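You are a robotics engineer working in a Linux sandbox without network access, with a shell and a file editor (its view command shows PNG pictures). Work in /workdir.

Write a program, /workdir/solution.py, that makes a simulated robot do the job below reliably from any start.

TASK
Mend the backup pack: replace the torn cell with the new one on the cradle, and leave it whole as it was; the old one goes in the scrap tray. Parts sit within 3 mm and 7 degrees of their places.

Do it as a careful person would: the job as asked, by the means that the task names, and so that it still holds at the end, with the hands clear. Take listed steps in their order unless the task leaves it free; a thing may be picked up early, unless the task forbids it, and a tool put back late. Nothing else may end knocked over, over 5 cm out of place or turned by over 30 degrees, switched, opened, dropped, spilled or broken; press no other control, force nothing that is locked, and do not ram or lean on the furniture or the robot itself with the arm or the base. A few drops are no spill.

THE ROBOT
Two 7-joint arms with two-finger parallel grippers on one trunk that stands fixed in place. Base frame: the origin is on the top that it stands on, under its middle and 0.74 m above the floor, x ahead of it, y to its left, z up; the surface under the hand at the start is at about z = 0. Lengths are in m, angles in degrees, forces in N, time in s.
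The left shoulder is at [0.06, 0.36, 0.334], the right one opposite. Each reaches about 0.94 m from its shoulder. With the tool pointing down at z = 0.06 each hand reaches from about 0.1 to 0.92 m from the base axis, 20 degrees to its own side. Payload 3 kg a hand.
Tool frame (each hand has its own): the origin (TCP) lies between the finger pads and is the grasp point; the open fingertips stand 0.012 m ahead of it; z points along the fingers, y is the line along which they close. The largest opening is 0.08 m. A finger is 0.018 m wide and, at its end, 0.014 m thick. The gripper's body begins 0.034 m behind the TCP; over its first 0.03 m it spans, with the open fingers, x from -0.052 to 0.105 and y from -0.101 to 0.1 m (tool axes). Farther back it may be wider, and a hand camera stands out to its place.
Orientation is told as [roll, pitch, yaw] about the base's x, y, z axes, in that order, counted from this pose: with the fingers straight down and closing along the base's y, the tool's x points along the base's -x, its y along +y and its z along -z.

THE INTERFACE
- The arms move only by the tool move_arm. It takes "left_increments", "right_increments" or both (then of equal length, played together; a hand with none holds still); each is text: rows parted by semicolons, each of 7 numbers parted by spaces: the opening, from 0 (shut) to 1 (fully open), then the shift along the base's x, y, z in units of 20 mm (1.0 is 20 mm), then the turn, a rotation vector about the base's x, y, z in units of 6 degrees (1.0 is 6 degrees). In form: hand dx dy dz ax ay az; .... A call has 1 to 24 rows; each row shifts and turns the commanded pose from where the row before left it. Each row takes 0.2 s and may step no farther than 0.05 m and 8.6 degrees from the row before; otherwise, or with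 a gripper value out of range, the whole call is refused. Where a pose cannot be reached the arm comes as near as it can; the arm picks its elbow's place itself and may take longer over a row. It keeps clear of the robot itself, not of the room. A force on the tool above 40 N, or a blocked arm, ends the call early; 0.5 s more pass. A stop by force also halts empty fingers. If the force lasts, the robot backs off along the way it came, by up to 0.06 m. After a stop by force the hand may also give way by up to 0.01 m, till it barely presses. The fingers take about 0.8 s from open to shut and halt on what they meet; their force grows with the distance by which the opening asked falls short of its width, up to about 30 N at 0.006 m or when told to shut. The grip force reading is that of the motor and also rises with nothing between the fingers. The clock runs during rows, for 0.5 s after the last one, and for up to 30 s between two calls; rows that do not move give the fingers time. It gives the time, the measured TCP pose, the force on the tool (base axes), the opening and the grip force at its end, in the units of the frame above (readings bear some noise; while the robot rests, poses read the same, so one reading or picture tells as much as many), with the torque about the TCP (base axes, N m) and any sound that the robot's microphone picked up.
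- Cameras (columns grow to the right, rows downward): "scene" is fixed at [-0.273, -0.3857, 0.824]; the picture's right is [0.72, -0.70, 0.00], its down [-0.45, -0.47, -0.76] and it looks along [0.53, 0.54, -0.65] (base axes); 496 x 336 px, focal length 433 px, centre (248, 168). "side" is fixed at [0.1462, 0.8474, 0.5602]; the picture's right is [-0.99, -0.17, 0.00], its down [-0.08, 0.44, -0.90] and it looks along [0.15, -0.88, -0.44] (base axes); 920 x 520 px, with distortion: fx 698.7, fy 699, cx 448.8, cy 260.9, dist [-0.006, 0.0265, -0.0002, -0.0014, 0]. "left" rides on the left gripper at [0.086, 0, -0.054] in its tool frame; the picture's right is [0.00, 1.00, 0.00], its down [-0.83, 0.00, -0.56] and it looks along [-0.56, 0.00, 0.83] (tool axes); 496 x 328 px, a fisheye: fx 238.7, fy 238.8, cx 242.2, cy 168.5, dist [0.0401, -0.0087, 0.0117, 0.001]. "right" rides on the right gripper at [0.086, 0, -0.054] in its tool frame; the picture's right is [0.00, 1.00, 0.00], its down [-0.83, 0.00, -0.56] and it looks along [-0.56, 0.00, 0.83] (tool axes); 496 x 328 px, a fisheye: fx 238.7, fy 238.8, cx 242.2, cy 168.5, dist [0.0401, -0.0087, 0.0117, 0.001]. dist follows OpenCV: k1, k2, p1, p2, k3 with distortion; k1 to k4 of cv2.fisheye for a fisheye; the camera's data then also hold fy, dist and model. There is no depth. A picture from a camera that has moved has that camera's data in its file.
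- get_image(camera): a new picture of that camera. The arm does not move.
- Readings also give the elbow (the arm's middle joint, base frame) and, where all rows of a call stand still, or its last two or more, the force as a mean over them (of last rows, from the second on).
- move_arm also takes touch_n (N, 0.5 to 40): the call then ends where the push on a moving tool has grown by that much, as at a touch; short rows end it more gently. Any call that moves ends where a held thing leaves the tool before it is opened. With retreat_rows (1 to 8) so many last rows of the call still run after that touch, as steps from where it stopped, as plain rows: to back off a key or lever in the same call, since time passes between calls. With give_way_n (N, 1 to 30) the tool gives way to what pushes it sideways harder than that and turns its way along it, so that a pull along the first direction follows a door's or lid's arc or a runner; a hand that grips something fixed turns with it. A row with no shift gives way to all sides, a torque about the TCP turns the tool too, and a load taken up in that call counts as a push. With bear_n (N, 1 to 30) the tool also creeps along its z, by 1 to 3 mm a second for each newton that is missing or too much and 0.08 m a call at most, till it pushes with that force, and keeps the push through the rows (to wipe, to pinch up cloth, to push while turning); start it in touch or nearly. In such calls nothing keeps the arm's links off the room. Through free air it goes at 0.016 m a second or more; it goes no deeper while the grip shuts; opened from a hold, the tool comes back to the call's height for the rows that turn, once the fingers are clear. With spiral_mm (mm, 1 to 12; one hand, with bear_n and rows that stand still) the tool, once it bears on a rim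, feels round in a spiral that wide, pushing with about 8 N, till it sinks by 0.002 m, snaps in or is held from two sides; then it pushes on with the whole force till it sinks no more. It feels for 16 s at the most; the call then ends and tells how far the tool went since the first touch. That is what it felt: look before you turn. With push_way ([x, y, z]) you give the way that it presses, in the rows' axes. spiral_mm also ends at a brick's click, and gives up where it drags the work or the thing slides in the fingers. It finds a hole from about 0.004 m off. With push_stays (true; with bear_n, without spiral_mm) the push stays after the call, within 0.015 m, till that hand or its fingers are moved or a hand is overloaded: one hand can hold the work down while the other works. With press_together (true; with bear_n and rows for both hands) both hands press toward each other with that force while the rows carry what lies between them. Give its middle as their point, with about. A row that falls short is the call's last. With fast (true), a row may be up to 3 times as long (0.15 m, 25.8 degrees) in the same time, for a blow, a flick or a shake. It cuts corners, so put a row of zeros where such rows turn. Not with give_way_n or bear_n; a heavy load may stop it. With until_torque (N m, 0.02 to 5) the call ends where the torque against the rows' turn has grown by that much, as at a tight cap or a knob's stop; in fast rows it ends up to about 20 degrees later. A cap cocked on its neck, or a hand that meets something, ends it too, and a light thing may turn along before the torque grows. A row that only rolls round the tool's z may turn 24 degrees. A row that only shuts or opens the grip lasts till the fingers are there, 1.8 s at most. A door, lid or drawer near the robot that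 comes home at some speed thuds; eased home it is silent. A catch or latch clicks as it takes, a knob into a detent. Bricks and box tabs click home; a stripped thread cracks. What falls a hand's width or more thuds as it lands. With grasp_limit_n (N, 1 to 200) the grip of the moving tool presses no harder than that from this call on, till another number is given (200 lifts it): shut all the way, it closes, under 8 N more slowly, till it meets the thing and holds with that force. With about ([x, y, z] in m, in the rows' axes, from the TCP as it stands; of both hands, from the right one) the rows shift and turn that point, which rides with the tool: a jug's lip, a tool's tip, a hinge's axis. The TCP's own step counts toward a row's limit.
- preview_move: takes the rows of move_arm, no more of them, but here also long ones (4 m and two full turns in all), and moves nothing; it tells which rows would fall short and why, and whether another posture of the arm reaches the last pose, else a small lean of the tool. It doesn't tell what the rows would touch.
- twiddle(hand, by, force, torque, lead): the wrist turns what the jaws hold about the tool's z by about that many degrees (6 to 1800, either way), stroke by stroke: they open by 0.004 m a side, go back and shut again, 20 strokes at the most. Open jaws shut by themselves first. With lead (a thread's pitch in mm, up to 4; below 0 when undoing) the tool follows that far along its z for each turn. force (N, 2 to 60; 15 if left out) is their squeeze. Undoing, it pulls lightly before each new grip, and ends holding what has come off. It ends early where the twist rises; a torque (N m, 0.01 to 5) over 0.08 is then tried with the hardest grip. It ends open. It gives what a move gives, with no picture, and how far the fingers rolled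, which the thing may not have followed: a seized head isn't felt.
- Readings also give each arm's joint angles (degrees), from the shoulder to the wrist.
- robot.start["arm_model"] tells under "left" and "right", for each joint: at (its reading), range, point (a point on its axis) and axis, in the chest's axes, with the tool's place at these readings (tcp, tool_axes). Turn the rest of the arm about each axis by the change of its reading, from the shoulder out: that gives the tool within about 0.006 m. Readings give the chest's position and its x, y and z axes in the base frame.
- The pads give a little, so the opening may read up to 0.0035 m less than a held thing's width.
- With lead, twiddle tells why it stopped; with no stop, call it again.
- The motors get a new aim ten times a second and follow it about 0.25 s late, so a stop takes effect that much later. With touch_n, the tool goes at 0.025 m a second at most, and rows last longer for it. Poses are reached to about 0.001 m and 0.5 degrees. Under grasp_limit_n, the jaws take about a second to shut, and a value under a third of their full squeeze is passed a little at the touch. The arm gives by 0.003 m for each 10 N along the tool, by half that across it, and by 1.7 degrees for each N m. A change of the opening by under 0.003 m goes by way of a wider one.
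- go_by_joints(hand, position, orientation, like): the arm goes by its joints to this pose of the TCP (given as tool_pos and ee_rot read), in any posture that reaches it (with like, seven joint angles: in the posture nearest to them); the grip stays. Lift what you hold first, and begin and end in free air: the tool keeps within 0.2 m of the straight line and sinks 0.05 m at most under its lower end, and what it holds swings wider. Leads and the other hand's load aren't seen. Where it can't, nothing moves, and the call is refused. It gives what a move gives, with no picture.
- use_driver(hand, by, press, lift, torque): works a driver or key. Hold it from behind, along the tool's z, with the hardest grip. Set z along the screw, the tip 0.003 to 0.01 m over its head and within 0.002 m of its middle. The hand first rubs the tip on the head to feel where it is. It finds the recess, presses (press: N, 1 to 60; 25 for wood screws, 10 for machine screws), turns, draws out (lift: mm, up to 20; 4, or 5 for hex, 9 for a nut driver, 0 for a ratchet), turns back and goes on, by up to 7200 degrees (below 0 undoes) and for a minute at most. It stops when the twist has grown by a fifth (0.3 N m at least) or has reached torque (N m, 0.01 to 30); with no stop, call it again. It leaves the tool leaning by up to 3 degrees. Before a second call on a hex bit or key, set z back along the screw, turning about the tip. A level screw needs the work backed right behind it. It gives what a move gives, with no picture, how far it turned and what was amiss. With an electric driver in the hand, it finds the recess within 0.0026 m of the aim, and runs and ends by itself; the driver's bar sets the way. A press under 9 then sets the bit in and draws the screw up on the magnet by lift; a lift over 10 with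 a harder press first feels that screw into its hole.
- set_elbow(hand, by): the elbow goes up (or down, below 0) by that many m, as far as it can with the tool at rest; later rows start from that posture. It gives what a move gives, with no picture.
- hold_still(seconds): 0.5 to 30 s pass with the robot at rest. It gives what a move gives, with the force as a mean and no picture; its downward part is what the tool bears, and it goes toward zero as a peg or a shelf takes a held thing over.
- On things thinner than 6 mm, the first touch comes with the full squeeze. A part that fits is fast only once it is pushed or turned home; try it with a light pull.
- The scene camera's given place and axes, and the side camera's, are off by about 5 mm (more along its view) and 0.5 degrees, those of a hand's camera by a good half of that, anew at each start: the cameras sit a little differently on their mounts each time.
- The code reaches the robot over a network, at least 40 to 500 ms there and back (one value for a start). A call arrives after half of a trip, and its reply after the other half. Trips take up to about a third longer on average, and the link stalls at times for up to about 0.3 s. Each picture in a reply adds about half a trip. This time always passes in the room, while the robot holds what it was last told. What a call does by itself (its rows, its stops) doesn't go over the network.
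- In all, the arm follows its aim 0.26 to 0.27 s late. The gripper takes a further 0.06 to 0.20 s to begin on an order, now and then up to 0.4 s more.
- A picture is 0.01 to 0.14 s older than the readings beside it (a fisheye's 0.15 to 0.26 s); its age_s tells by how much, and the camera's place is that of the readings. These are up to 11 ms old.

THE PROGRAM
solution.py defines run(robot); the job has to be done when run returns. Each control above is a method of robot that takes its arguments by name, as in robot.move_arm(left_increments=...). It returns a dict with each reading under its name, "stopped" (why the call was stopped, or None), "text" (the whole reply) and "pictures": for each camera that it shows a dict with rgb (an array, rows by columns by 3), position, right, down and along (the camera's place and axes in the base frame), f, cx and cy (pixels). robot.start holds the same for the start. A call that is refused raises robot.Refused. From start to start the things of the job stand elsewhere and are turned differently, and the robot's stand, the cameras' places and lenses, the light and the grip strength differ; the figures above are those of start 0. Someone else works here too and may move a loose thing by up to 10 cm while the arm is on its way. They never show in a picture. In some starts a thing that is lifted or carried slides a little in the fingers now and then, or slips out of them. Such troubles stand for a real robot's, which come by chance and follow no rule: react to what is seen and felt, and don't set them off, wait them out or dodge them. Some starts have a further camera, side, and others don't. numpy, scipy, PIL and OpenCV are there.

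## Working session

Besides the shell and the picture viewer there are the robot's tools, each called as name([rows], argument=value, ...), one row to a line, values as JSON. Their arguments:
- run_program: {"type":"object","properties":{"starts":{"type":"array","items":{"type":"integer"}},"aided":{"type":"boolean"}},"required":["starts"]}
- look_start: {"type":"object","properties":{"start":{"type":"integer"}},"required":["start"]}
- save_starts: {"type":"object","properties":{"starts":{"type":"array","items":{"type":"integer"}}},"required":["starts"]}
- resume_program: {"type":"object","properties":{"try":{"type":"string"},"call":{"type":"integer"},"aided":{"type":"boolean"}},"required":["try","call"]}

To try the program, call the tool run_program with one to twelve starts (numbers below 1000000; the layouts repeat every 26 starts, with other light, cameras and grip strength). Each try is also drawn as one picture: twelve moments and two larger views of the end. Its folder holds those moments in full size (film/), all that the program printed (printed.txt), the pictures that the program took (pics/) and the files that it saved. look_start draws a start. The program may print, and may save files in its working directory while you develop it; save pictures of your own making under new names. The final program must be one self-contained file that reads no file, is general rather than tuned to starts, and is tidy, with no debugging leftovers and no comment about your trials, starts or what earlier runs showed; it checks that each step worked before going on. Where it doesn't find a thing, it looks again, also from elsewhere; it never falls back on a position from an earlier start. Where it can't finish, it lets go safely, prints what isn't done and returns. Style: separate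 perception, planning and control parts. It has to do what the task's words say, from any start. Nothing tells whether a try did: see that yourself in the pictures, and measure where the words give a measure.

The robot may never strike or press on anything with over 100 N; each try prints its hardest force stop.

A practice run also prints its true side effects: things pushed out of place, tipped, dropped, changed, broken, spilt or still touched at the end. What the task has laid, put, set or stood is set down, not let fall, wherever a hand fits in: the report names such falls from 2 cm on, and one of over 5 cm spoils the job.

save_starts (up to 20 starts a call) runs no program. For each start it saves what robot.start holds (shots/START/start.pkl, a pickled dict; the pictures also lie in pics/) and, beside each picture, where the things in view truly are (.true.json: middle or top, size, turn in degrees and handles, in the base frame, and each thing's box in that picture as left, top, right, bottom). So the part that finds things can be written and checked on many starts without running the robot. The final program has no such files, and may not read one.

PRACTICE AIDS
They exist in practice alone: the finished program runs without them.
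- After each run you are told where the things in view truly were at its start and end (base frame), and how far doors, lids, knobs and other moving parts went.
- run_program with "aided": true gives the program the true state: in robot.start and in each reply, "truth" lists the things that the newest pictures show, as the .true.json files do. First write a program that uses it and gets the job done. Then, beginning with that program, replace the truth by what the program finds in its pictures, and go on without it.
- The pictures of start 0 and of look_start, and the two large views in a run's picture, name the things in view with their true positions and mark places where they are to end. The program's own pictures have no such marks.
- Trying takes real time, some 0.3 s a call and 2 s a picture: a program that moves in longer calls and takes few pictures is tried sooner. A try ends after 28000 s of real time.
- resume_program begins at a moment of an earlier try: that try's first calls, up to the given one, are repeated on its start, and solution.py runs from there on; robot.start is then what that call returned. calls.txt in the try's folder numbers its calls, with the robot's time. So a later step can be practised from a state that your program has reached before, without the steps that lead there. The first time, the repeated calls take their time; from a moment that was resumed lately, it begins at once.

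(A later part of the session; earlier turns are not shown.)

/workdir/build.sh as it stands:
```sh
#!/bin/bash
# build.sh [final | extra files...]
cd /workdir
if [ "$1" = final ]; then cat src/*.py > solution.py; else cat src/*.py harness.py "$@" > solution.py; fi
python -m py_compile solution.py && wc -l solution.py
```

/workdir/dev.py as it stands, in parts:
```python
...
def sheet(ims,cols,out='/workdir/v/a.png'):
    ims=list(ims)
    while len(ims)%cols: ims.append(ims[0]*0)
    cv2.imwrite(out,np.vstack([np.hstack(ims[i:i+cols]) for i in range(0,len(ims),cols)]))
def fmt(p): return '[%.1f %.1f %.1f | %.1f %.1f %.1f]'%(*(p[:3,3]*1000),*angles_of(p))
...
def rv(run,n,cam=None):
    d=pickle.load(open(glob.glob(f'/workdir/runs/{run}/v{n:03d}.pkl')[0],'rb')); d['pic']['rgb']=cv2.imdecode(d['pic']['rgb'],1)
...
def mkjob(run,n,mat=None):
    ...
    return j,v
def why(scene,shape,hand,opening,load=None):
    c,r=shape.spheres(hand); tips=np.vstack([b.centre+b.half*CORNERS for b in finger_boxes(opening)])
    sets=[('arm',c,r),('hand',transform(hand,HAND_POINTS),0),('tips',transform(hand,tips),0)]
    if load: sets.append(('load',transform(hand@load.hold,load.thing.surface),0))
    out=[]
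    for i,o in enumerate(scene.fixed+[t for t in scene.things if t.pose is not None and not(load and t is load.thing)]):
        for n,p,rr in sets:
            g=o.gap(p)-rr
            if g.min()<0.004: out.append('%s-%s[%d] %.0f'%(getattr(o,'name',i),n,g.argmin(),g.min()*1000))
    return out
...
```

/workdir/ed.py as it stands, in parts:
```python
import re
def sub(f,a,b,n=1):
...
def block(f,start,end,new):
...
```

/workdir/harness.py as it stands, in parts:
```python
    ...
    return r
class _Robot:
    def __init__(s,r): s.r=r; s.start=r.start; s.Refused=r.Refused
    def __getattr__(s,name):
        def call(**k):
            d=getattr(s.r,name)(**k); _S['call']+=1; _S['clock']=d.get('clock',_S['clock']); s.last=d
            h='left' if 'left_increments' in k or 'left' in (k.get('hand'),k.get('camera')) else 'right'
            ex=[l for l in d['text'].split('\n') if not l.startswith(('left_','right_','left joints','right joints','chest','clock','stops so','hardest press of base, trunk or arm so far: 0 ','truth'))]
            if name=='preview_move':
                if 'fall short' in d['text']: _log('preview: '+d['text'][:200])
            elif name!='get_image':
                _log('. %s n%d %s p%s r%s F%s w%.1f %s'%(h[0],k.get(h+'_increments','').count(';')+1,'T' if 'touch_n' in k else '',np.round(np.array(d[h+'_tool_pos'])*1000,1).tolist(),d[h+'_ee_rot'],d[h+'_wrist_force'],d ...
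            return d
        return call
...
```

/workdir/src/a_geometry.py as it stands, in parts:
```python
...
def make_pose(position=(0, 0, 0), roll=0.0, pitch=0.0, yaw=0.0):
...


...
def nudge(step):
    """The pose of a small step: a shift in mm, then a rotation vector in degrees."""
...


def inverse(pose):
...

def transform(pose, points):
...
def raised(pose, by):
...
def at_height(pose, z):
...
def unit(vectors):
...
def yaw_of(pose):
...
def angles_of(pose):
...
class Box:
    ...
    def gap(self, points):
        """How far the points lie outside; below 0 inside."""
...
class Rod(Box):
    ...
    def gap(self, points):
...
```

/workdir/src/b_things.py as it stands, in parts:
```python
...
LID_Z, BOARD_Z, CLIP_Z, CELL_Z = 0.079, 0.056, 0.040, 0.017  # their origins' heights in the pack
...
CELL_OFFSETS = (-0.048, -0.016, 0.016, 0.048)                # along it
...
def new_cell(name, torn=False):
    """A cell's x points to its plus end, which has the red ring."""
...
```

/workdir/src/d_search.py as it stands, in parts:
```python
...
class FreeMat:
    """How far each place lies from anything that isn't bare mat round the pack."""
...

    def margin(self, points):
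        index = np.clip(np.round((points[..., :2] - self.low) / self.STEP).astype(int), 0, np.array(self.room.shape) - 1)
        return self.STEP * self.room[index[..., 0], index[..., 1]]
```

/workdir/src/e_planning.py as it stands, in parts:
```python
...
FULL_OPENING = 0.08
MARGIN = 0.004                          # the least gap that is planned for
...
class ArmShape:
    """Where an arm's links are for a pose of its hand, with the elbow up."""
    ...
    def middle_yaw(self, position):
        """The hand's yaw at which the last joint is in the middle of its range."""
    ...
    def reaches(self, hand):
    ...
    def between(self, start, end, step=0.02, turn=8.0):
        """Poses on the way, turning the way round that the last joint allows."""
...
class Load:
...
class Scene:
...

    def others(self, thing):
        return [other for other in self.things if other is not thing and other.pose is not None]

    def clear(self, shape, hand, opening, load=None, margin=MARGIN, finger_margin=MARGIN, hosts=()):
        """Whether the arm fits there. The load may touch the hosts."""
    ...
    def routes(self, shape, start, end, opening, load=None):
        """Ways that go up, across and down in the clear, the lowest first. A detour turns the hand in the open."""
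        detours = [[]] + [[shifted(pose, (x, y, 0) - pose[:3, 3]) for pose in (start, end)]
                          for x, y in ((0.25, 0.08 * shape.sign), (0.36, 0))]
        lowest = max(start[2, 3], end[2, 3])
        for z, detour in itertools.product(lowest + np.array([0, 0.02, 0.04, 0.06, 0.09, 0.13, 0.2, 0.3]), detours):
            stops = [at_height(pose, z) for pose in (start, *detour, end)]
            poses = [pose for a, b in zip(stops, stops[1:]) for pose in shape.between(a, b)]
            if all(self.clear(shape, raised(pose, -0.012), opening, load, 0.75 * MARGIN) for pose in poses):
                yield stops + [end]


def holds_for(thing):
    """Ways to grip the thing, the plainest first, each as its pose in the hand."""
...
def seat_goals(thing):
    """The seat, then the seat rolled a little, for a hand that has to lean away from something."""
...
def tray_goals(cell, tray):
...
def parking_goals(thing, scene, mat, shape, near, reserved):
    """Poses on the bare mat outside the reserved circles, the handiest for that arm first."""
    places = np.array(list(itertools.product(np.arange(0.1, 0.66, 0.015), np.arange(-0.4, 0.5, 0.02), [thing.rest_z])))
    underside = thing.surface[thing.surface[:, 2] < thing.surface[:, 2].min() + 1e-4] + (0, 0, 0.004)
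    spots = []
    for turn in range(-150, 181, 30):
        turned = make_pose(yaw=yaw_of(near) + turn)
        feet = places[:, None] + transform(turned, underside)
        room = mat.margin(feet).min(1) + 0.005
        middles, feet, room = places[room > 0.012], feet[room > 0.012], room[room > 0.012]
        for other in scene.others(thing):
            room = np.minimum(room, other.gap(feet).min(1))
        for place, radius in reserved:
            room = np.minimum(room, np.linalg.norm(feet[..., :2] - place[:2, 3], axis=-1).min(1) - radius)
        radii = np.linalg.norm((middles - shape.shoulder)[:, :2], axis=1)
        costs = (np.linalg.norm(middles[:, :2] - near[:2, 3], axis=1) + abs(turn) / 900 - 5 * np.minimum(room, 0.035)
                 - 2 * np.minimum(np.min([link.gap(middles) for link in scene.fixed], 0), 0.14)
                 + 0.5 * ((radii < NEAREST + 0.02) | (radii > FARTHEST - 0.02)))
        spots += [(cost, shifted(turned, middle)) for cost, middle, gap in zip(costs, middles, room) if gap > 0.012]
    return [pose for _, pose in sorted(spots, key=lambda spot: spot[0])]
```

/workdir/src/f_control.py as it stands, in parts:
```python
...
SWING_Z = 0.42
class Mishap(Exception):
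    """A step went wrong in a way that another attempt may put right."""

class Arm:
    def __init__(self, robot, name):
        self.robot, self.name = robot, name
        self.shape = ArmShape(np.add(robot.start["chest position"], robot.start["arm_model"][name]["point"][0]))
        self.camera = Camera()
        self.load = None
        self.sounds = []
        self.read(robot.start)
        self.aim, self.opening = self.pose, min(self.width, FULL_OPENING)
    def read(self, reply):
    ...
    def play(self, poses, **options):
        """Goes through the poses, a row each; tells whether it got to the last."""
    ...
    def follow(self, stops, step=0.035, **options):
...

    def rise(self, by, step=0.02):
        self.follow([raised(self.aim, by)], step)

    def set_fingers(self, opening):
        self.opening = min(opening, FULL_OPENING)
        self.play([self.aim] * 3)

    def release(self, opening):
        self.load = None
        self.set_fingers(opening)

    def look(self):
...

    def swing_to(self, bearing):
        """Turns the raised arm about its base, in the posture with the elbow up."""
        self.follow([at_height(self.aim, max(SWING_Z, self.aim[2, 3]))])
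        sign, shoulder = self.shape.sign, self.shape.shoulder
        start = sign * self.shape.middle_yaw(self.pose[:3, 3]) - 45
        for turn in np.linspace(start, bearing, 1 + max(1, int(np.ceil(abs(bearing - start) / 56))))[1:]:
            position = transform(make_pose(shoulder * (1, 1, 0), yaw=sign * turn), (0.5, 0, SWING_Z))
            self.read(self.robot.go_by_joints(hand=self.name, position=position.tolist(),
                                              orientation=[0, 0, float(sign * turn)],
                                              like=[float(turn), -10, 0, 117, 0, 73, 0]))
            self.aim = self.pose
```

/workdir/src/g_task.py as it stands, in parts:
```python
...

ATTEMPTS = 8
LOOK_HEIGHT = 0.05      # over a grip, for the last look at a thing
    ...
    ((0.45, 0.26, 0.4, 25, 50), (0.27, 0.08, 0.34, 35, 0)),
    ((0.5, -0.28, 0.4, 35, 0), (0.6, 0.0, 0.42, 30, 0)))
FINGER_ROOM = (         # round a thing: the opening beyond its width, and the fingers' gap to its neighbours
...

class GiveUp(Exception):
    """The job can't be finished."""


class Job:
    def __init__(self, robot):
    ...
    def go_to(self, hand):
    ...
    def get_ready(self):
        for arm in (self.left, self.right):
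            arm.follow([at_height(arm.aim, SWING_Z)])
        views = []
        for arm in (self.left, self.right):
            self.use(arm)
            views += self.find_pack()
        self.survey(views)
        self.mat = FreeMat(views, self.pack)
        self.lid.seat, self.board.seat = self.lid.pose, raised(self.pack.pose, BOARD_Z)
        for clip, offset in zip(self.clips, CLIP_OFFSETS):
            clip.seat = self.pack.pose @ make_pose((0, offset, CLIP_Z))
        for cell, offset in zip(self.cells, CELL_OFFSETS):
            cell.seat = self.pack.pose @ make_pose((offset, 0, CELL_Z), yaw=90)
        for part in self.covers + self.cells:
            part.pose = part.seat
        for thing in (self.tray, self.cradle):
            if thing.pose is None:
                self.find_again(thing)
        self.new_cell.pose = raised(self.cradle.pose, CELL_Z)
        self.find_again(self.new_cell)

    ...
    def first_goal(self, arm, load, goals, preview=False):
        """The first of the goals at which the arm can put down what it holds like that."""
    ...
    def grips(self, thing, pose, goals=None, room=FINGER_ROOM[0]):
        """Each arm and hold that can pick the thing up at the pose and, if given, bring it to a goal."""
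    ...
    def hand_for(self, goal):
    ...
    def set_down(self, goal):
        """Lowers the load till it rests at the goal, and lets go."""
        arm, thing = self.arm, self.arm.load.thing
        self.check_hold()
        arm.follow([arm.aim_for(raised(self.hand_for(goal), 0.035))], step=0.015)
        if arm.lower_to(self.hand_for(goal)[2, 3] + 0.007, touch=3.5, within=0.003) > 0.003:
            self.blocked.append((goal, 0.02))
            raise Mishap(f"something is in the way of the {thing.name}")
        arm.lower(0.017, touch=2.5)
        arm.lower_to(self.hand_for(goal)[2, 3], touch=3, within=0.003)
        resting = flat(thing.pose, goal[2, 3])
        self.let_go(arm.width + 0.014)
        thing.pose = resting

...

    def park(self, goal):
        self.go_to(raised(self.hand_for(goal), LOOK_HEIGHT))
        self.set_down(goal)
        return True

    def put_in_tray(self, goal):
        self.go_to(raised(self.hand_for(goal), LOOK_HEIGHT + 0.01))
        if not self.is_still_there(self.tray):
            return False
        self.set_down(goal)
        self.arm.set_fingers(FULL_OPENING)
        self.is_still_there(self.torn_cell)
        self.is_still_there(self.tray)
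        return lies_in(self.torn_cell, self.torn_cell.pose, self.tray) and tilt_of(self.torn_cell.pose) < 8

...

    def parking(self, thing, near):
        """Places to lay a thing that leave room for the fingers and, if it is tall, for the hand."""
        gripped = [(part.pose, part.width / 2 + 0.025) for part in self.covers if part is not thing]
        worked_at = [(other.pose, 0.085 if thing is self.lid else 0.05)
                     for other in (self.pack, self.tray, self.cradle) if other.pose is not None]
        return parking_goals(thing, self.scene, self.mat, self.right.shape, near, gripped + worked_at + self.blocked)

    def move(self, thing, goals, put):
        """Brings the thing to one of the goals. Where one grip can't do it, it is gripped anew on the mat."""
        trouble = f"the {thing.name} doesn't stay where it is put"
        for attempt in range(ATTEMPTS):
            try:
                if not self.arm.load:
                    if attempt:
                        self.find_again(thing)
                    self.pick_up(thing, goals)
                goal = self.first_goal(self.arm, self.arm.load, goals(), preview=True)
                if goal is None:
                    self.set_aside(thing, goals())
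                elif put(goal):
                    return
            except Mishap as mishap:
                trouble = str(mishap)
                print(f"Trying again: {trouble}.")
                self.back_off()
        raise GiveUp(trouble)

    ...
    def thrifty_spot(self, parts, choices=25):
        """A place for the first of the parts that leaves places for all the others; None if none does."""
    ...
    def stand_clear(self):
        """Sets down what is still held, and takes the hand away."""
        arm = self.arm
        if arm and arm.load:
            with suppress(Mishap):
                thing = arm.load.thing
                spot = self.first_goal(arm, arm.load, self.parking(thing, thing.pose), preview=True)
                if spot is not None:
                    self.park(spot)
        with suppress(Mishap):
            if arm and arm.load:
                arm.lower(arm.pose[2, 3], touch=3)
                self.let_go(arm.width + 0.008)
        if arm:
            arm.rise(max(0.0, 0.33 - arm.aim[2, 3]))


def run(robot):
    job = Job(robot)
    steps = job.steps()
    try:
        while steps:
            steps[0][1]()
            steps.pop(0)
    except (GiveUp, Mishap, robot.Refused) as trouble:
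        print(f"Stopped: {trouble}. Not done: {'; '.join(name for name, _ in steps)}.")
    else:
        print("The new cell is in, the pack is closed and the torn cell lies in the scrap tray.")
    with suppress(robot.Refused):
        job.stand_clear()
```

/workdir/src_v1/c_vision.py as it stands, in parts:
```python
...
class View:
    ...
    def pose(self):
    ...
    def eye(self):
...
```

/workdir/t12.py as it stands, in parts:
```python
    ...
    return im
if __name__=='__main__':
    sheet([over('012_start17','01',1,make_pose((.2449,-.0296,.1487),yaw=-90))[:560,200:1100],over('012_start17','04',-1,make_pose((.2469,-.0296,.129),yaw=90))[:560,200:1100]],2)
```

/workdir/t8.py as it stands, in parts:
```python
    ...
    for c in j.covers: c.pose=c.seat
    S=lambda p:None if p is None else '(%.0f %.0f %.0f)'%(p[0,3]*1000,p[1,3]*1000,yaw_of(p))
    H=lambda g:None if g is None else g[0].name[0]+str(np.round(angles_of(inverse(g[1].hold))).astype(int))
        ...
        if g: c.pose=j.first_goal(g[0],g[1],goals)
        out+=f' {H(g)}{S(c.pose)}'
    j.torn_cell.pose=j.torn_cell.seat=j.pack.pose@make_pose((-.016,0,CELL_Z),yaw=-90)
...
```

View /workdir/v/a.png

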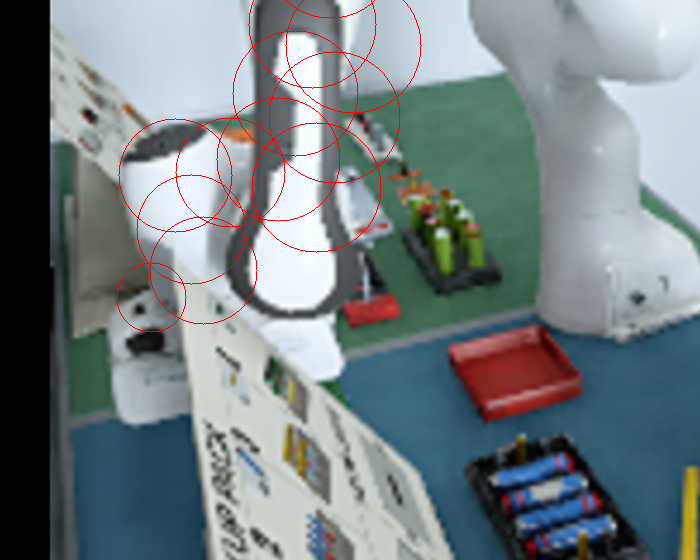

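```bash
cd /workdir && cp -r src src_v2 && cat > e7.py <<'E'
from ed import *
# wall
sub('d','''    def margin(self, points):''','''    def far_edge(self):
        return self.low[0] + self.STEP * np.flatnonzero(self.room.any(1))[-1]

    def margin(self, points):''')
sub('e','''    def others(self, thing):''','''    def add_wall(self, x):
        self.fixed.append(Box((1, 4, 4), (x + 0.5, 0, 0)))

    def others(self, thing):''')
sub('g','''        self.mat = FreeMat(views, self.pack)
''','''        self.mat = FreeMat(views, self.pack)
        self.scene.add_wall(self.mat.far_edge() + 0.005)
''')
sub('g','''((0.5, -0.28, 0.4, 35, 0), (0.6, 0.0, 0.42, 30, 0)))''','''((0.42, -0.28, 0.4, 30, 0), (0.46, 0.0, 0.42, 15, 0)))''')
# descent
sub('e','''            if all(self.clear(shape, raised(pose, -0.012), opening, load, 0.75 * MARGIN) for pose in poses):
''','''            poses = [raised(pose, -0.012) for pose in poses] + shape.between(stops[-1], end)
            if all(self.clear(shape, pose, opening, load, 0.75 * MARGIN) for pose in poses):
''')
# repeat when stopped
block('f','    def rise(self','    def release(','''    def rise(self, by, step=0.02):
        top = raised(self.aim, by)
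        if not any(self.follow([top], step) for _ in range(3)):
            raise Mishap("the hand is held back on its way up")

    def set_fingers(self, opening):
        self.opening = min(opening, FULL_OPENING)
        if not any(self.play([self.aim] * 3) for _ in range(3)):
            raise Mishap("the fingers are jammed")

''')
block('f','    def swing_to(',None,'''    def swing_to(self, bearing):
        """Turns the raised arm about its base, in the posture with the elbow up."""
        self.rise(max(0.0, SWING_Z - self.aim[2, 3]), step=0.035)
        sign, shoulder = self.shape.sign, self.shape.shoulder
        start = sign * self.shape.middle_yaw(self.pose[:3, 3]) - 45
        for turn in np.linspace(start, bearing, 1 + max(1, int(np.ceil(abs(bearing - start) / 56))))[1:]:
            position = transform(make_pose(shoulder * (1, 1, 0), yaw=sign * turn), (0.48, 0, SWING_Z))
            for _ in range(2):
                reply = self.robot.go_by_joints(hand=self.name, position=position.tolist(),
                                                orientation=[0, 0, float(sign * turn)],
                                                like=[float(turn), -10, 0, 117, 0, 73, 0])
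                self.read(reply)
                self.aim = self.pose
                if not reply["stopped"]:
                    break
            else:
                raise GiveUp(f"the {self.name} arm can't swing round")
''')
sub('g','''class GiveUp(Exception):
    """The job can't be finished."""


''','')
sub('f','''class Arm:''','''class GiveUp(Exception):
    """The job can't be finished."""


class Arm:''')
sub('g','ATTEMPTS = 8','ATTEMPTS = 12')
sub('g','''            self.blocked.append((goal, 0.02))
''','')
block('g','    def park(self','    def put_in_tray(','''    def park(self, goal):
        try:
            self.go_to(raised(self.hand_for(goal), LOOK_HEIGHT))
            self.set_down(goal)
        finally:
            if self.arm.load:
                self.blocked.append((goal, 0.05))
        return True

''')
block('g','    def parking(self','    def move(','''    def parking(self, thing, near):
        """Places to lay a thing. One that is to stay there leaves room for the fingers and, if tall, for the hand."""
        reserved = list(self.blocked)
        if thing in self.covers:
            reserved += [(part.pose, part.width / 2 + 0.036) for part in self.covers if part is not thing]
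            reserved += [(other.pose, 0.1 if thing is self.lid else 0.062) for other in (self.pack, self.tray, self.cradle)]
        return parking_goals(thing, self.scene, self.mat, self.right.shape, near, reserved)

''')
sub('e','''            room = np.minimum(room, np.linalg.norm(feet[..., :2] - place[:2, 3], axis=-1).min(1) - radius)
''','''            room[np.linalg.norm(feet[..., :2] - place[:2, 3], axis=-1).min(1) < radius] = 0
''')
sub('e','5 * np.minimum(room, 0.035)','5 * np.minimum(room, 0.028)')
sub('g','''        if arm:
            arm.rise(max(0.0, 0.33 - arm.aim[2, 3]))
''','''        if arm:
            arm.rise(max(0.0, 0.33 - arm.aim[2, 3]))
''')
sub('g','''    with suppress(robot.Refused):
        job.stand_clear()''','''    with suppress(Mishap, robot.Refused):
        job.stand_clear()''')
sub('g','''            arm.follow([at_height(arm.aim, SWING_Z)])
''','''            arm.rise(SWING_Z - arm.aim[2, 3], step=0.035)
''')
# harness: true wrist geometry
sub('/workdir/harness.py','''class _Robot:''','''def _swivel(start,d,h):
    m=start['arm_model'][h]; q=d[h+'_joint angles']; T=np.eye(4); P=[]; A=[]
    for a,p,at,v in zip(m['axis'],m['point'],m['at'],q):
        P.append(transform(T,p)); A.append(T[:3,:3]@a); T=T@make_pose(p)@nudge((0,0,0,*np.multiply(a,v-at)))@make_pose(-np.array(p))
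    hand=make_pose(d[h+'_tool_pos'],*d[h+'_ee_rot']); sh=ArmShape(np.add(start['chest position'],m['point'][0]))
    up=hand[:3,2]; top=hand[:3,3]+.207*up; b=(sh.shoulder-top)*(1,1,0); b=unit(b-(b@up)*up); w=unit(P[4]+start['chest position']-top)
    _J.write('%d %s %s\\n'%(_S['call'],h[0],' '.join(map(str,[*d[h+'_tool_pos'],*d[h+'_ee_rot'],*q,*d[h+'_elbow']])))); _J.flush()
    return np.degrees(np.arctan2(np.cross(b,w)@up,b@w))
_J=open('joints.txt','w')
class _Robot:''')
sub('/workdir/harness.py',"F%s w%.1f %s'%(h[0]","F%s w%.1f s%.0f %s'%(h[0]")
sub('/workdir/harness.py',"d[h+'_gripper_width']*1000,('** '","d[h+'_gripper_width']*1000,_swivel(s.start,d,h),('** '")
E
python e7.py && cat > t11.py <<'E'
# offline whole plan on recorded overviews
from dev import *
import time
S=lambda p:None if p is None else '(%.0f %.0f %.0f)'%(p[0,3]*1000,p[1,3]*1000,yaw_of(p))
H=lambda g:None if g is None else g[0].name[0]+','.join('%d'%round(a) for a in angles_of(inverse(g[1].hold))).replace('0,0,180','').replace('0,0,-180','').replace('0,0,0','')
def setup(run):
    j,v=mkjob(run,10); j.arm=j.right
    hi=[k for k in range(10) if rv(run,k).hand[2,3]>.3]; vs=[rv(run,k,rv(run,k+3-(k-1 in hi)).camera) for k in hi]; j.mat=FreeMat(vs,j.pack); j.scene.add_wall(j.mat.far_edge()+.005)
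    for c,o in zip(j.cells,CELL_OFFSETS): c.pose=c.seat=j.pack.pose@make_pose((o,0,CELL_Z),yaw=-90)
    j.new_cell.pose=raised(j.cradle.pose,CELL_Z); return j
def plot(j):
    im=np.zeros((340,400,3),np.uint8); P=lambda p:np.c_[(0.62-p[:,1])*380,(0.8-p[:,0])*380].round().astype(np.int32)
    g=np.stack(np.meshgrid(0.8-np.arange(340)/380,0.62-np.arange(400)/380,[0.04],indexing='ij'),-1).reshape(-1,3)
    im[(j.mat.margin(g)>0).reshape(340,400)]=(110,70,20)
    for f in j.scene.fixed: im[(f.gap(g)<0).reshape(340,400)]=(150,150,150)
    for t in j.scene.things:
        if t.pose is not None: cv2.polylines(im,[cv2.convexHull(P(transform(t.pose,t.surface)))],True,dict(white=(255,255,255),green=(0,255,0),yellow=(0,255,255),red=(0,0,255),blue=(255,150,0)).get(t.body.colour,(255,0,255)))
    return im
if __name__=='__main__':
  ims=[]
  for run in sys.argv[1:]:
    j=setup(run); n=j.new_cell
    out=run[-7:]+' wall%.0f'%(1000*(j.mat.far_edge()-j.pack.pose[0,3])); t=time.time()
    for c in j.covers:
        sp=j.thrifty_spot(j.covers[j.covers.index(c):]+[j.new_cell]); out+='!'*(sp is None); goals=j.parking(c,j.pack.pose) if sp is None else [sp]; g=next(j.grips(c,c.pose,goals),None)
        if g: c.pose=j.first_goal(g[0],g[1],goals); j.arm=g[0]
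        out+=f' {H(g)}{S(c.pose)}'
    j.torn_cell.pose=j.torn_cell.seat=j.cells[1].seat; j.cells[1].pose=None
    out+=' torn:'+str(H(next(j.grips(j.torn_cell,j.torn_cell.pose,tray_goals(j.torn_cell,j.tray)),None))); j.torn_cell.pose=None
    n.seat=j.torn_cell.seat; g=next(j.grips(n,n.pose,seat_goals(n)),None); out+=' new:'+str(H(g))
    if g is None:
        g=next(j.grips(n,n.pose),None); out+=' any:'+str(H(g))
        if g:
            sp=next((s for s in j.parking(n,n.seat) if j.first_goal(g[0],g[1],[s]) is not None and next(j.grips(n,s,seat_goals(n)),None)),None); out+=str(S(sp)); n.pose=sp
    print(out,'%.1fs'%(time.time()-t),flush=True); ims.append(plot(j)); cv2.putText(ims[-1],run,(5,335),0,.5,(255,255,255))
  sheet(ims,5,os.environ.get('OUT','/workdir/v/a.png'))
E
python t11.py 010_start{1..8} 012_start{9..20}
```

```text
_start1 wall392 r(190 -20 90) r(385 200 90) r(220 160 120) r(445 280 90) torn:l new:r 4.4s
_start2 wall387 r(295 260 90) r(190 40 90) r(370 -180 90) r(430 -180 90) torn:l new:r 4.1s
_start3 wall387 r(160 120 90) r(445 220 90) r(505 220 90) r(250 260 90) torn:l new:r 4.8s
_start4 wall387 r(325 200 90) r(190 -20 90) r(415 -280 90) r(175 100 30) torn:l new:r 5.2s
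_start5 wall392 r(295 260 90) r(190 40 90) r(145 140 30) r(460 280 90) torn:l new:None any:r0,0,90(385 100 -90) 10.7s
_start6 wall387 r(295 260 90) r(190 40 90) r(460 280 60) r(130 120 -150) torn:l new:None any:r0,0,90(355 -160 -60) 7.3s
_start7 wall392 r(355 300 90) r(235 60 90) r(400 -140 90) r(175 40 90) torn:r new:r 4.4s
_start8 wall367 r(190 40 91) r(340 240 91) r(280 220 91) r-6,0,0(400 240 91) torn:r0,10,0 new:r 4.5s
_start9 wall387 r(400 280 90) r(190 80 90) r(130 100 90) r(235 280 120) torn:r0,10,0 new:None any:r0,0,90(385 60 -90) 6.7s
start10 wall377 r(190 -20 90) r(205 180 90) r(355 140 30) r(445 280 90) torn:l new:r 4.4s
start11 wall392 r(280 260 90) r(385 -200 90) r(445 -200 90) r(505 -220 90) torn:l new:r 3.7s
start12 wall387 r(190 -20 90) r(445 -20 90) r(430 -220 90) r(400 180 90) torn:l new:r 5.0s
start13 wall387 r(190 -20 89) r(460 -180 89) r(430 80 89) r(310 180 89) torn:l new:r 4.8s
start14 wall382 r(145 120 90) r(370 240 90) r(430 300 90) None(320 20 90) torn:l new:r 4.6s
start15 wall392 r(190 -20 89) r(265 180 89) r(445 160 59) r(205 200 89) torn:l new:r 4.8s
start16 wall387 r(190 0 90) r(280 220 90) r(400 220 90) r(340 240 90) torn:r0,10,0 new:None any:r0,35,0(205 140 30) 5.2s
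start17 wall382 r(250 220 89) r(400 -260 89) r(145 40 59) r(460 -260 89) torn:l new:None any:r0,12,-90(505 -260 -91) 3.3s
start18 wall392 r(295 260 90) r(190 20 90) r(385 -160 90) r(445 -160 90) torn:l new:None any:r0,-22,0(220 140 -0) 4.6s
start19 wall387 r(340 180 90) r(505 180 90) r(145 40 60) r(175 180 120) torn:l new:r0,10,0 5.1s
start20 wall392 r(415 -160 90) r(190 80 90) r(130 140 90) r(295 300 90) torn:r0,10,0 new:r 3.4s
```

View /workdir/v/a.png

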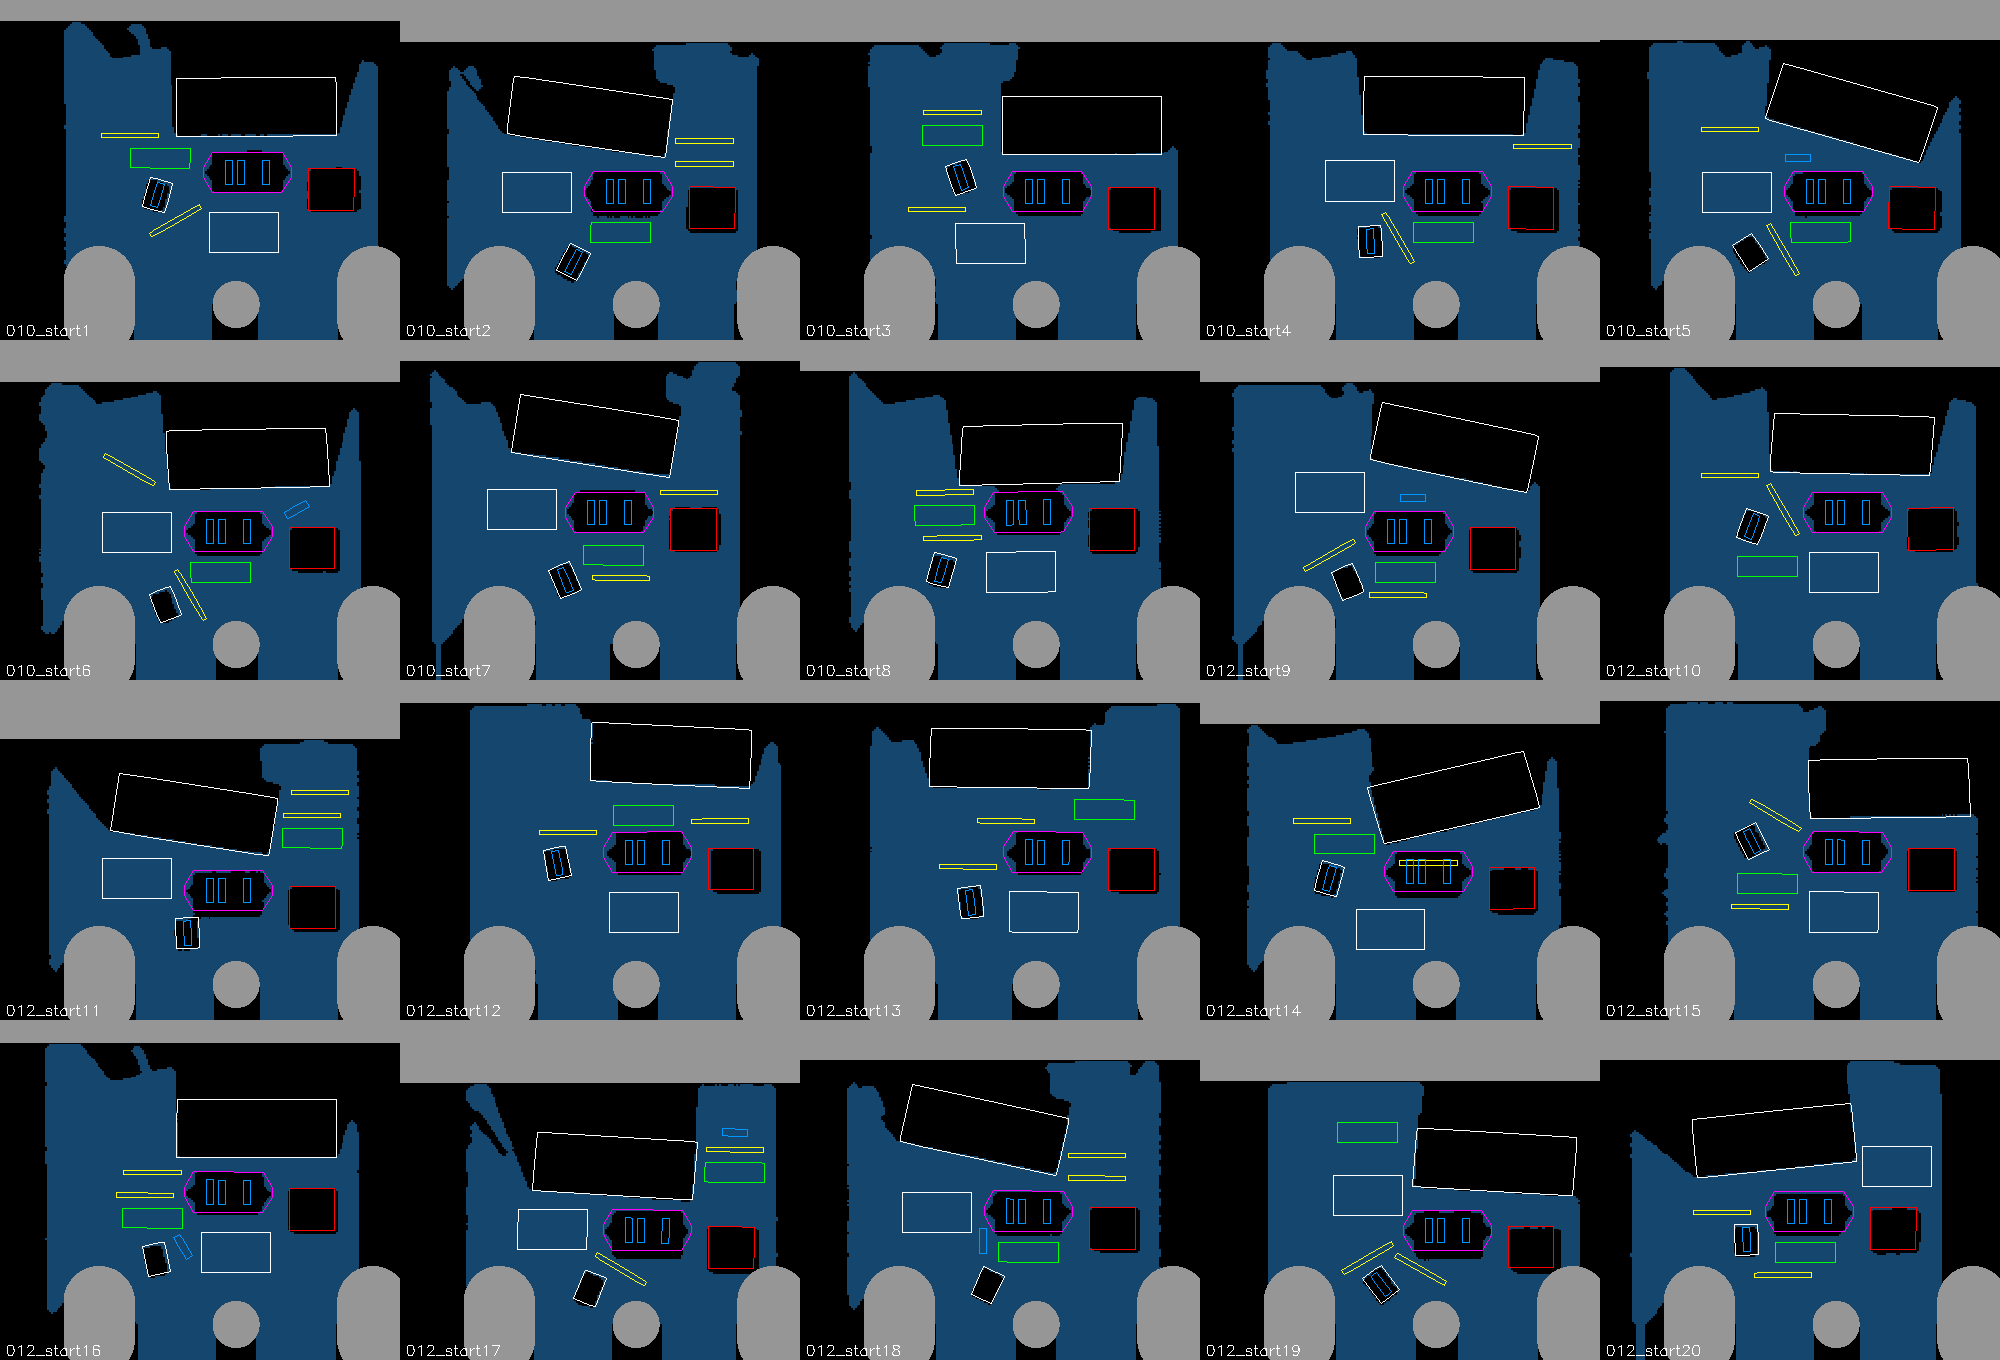

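```bash
cd /workdir && sed -i 's/tips=np.vstack(\[b.centre+b.half\*CORNERS for b in finger_boxes(opening)\])/tips=np.vstack([b.surface() for b in finger_boxes(opening)])/' dev.py && python - <<'E'
from t11 import *
for run in ('012_start16','012_start18','010_start5','010_start6','012_start9','012_start17'):
    j=setup(run); n=j.new_cell; print(run,fmt(n.pose))
    for h in list(holds_for(n))[:6]:
        hand=n.pose@inverse(h); print('  ',fmt(hand),j.right.shape.reaches(hand),why(j.scene,j.right.shape,hand,.032,Load(n,h)))
j=setup('012_start14'); c=j.clips[1]; j.lid.pose=j.board.pose=None
for a in (j.right,j.left):
  for h in list(holds_for(c))[:2]:
    hand=c.pose@inverse(h); print('  ',fmt(hand),a.shape.reaches(hand),why(j.scene,a.shape,hand,.026,Load(c,h)))
E
```

```text
012_start16 [171.8 209.4 17.0 | 0.0 0.0 11.5]
   [171.8 209.4 25.0 | 0.0 0.0 11.5] True ['4-hand[204] -12', 'cradle-load[0] -0']
   [171.8 209.4 25.0 | 0.0 0.0 -168.5] True ['4-hand[362] -12', 'cradle-load[0] -0']
   [173.3 209.7 25.9 | -0.0 10.0 11.5] True ['4-hand[204] -5', 'cradle-load[0] -0']
   [170.2 209.1 25.9 | 0.0 10.0 -168.5] True ['4-hand[362] -16', '5-hand[367] 0', 'cradle-load[0] -0']
   [170.2 209.1 25.9 | 0.0 -10.0 11.5] True ['4-hand[204] -16', '5-hand[209] 0', 'cradle-load[0] -0']
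   [173.3 209.7 25.9 | 0.0 -10.0 -168.5] True ['4-hand[362] -5', 'cradle-load[0] -0']
012_start18 [103.4 127.4 17.0 | 0.0 0.0 155.5]
   [103.4 127.4 25.0 | 0.0 0.0 155.5] True ['8-hand[446] -2', '9-arm[12] 1', 'cradle-load[0] -0']
   [103.4 127.4 25.0 | 0.0 0.0 -24.5] False ['8-hand[120] -2', '9-arm[12] 1', 'cradle-load[0] -0']
   [101.9 128.0 25.9 | 0.0 10.0 155.5] True ['8-hand[446] -4', '9-arm[12] -24', 'cradle-load[0] -0']
   [104.8 126.7 25.9 | -0.0 10.0 -24.5] False ['8-hand[120] 2', 'cradle-load[0] -0']
   [104.8 126.7 25.9 | 0.0 -10.0 155.5] True ['8-hand[446] 2', 'cradle-load[0] -0']
   [101.9 128.0 25.9 | 0.0 -10.0 -24.5] False ['8-hand[120] -4', '9-arm[12] -24', 'cradle-load[0] -0']
010_start5 [137.2 225.0 17.0 | 0.0 0.0 32.7]
   [137.2 225.0 25.0 | 0.0 0.0 32.7] True ['4-hand[318] -42', '5-hand[318] -21', 'cradle-load[0] -0']
   [137.2 225.0 25.0 | 0.0 0.0 -147.3] True ['4-hand[248] -42', '5-hand[248] -21', 'cradle-load[0] -0']
   [138.6 225.9 25.9 | 0.0 10.0 32.7] True ['4-hand[318] -42', '5-hand[282] -21', 'cradle-load[0] -0']
   [135.9 224.2 25.9 | 0.0 10.0 -147.3] True ['4-hand[210] -42', '5-hand[210] -21', 'cradle-load[0] -0']
   [135.9 224.2 25.9 | 0.0 -10.0 32.7] True ['4-hand[356] -42', '5-hand[356] -21', 'cradle-load[0] -0']
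   [138.6 225.9 25.9 | 0.0 -10.0 -147.3] True ['4-hand[248] -42', '5-hand[288] -21', 'cradle-load[0] -0']
010_start6 [105.3 185.7 17.0 | 0.0 0.0 20.7]
   [105.3 185.7 25.0 | 0.0 0.0 20.7] True ['4-hand[356] -19', '5-hand[356] 3', 'cradle-load[0] -0']
   [105.3 185.7 25.0 | 0.0 0.0 -159.3] True ['4-hand[210] -19', '5-hand[210] 3', 'cradle-load[0] -0']
   [106.8 186.3 25.9 | 0.0 10.0 20.7] True ['4-hand[318] -19', '5-hand[320] 3', 'cradle-load[0] -0']
   [103.8 185.2 25.9 | 0.0 10.0 -159.3] True ['4-hand[120] -18', '5-hand[121] 3', '9-arm[12] -18', 'cradle-load[0] -0']
   [103.8 185.2 25.9 | 0.0 -10.0 20.7] True ['4-hand[446] -18', '5-hand[447] 3', '9-arm[12] -18', 'cradle-load[0] -0']
   [106.8 186.3 25.9 | 0.0 -10.0 -159.3] True ['4-hand[248] -19', '5-hand[250] 3', 'cradle-load[0] -0']
012_start9 [165.0 232.8 17.0 | 0.0 0.0 22.3]
   [165.0 232.8 25.0 | 0.0 0.0 22.3] True ['4-hand[204] -37', '5-hand[204] -15', 'cradle-load[0] -0']
   [165.0 232.8 25.0 | 0.0 0.0 -157.7] True ['4-hand[362] -37', '5-hand[362] -15', 'cradle-load[0] -0']
   [166.4 233.4 25.9 | -0.0 10.0 22.3] True ['4-hand[204] -32', '5-hand[204] -12', 'cradle-load[0] -0']
   [163.5 232.2 25.9 | 0.0 10.0 -157.7] True ['4-hand[362] -39', '5-hand[367] -18', 'cradle-load[0] -0']
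   [163.5 232.2 25.9 | 0.0 -10.0 22.3] True ['4-hand[204] -39', '5-hand[209] -18', 'cradle-load[0] -0']
   [166.4 233.4 25.9 | 0.0 -10.0 -157.7] True ['4-hand[362] -32', '5-hand[362] -12', 'cradle-load[0] -0']
012_start17 [94.6 121.0 17.0 | 0.0 0.0 158.2]
   [94.6 121.0 25.0 | 0.0 0.0 158.2] True ['8-hand[446] -12', '9-arm[11] -7', 'cradle-load[0] -0']
   [94.6 121.0 25.0 | 0.0 0.0 -21.8] False ['8-hand[120] -12', '9-arm[11] -7', 'cradle-load[0] -0']
   [93.2 121.5 25.9 | 0.0 10.0 158.2] True ['8-hand[446] -15', '9-arm[11] -31', 'cradle-load[0] -0']
   [96.1 120.4 25.9 | 0.0 10.0 -21.8] False ['8-hand[120] -7', 'cradle-load[0] -0']
   [96.1 120.4 25.9 | 0.0 -10.0 158.2] True ['8-hand[446] -7', 'lid-hand[530] 3', 'cradle-load[0] -0']
   [93.2 121.5 25.9 | 0.0 -10.0 -21.8] False ['8-hand[120] -15', '9-arm[11] -31', 'cradle-load[0] -0']
   [320.0 20.1 40.0 | 0.0 0.0 90.0] True ['pack-load[2] -1', 'cell 1-load[8] 1', 'cell 2-tips[54] 4', 'cell 2-load[18] 2', 'cell 3-tips[69] 4', 'cell 3-load[28] 2', 'cell 4-load[36] 1']
   [320.0 20.1 40.0 | 0.0 0.0 -90.0] False ['pack-load[2] -1', 'cell 1-load[8] 1', 'cell 2-tips[15] 4', 'cell 2-load[18] 2', 'cell 3-tips[0] 4', 'cell 3-load[28] 2', 'cell 4-load[36] 1']
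   [320.0 20.1 40.0 | 0.0 0.0 90.0] False ['pack-load[2] -1', 'cell 1-load[8] 1', 'cell 2-tips[54] 4', 'cell 2-load[18] 2', 'cell 3-tips[69] 4', 'cell 3-load[28] 2', 'cell 4-load[36] 1']
   [320.0 20.1 40.0 | 0.0 0.0 -90.0] True ['pack-load[2] -1', 'cell 1-load[8] 1', 'cell 2-tips[15] 4', 'cell 2-load[18] 2', 'cell 3-tips[0] 4', 'cell 3-load[28] 2', 'cell 4-load[36] 1']
```

```bash
cd /workdir && sed -i 's/goals=j.parking(c,j.pack.pose) if sp is None else \[sp\]/goals=[sp]*(sp is not None)+j.parking(c,j.pack.pose)/' t11.py && ./build.sh
```

```text
1596 solution.py
```

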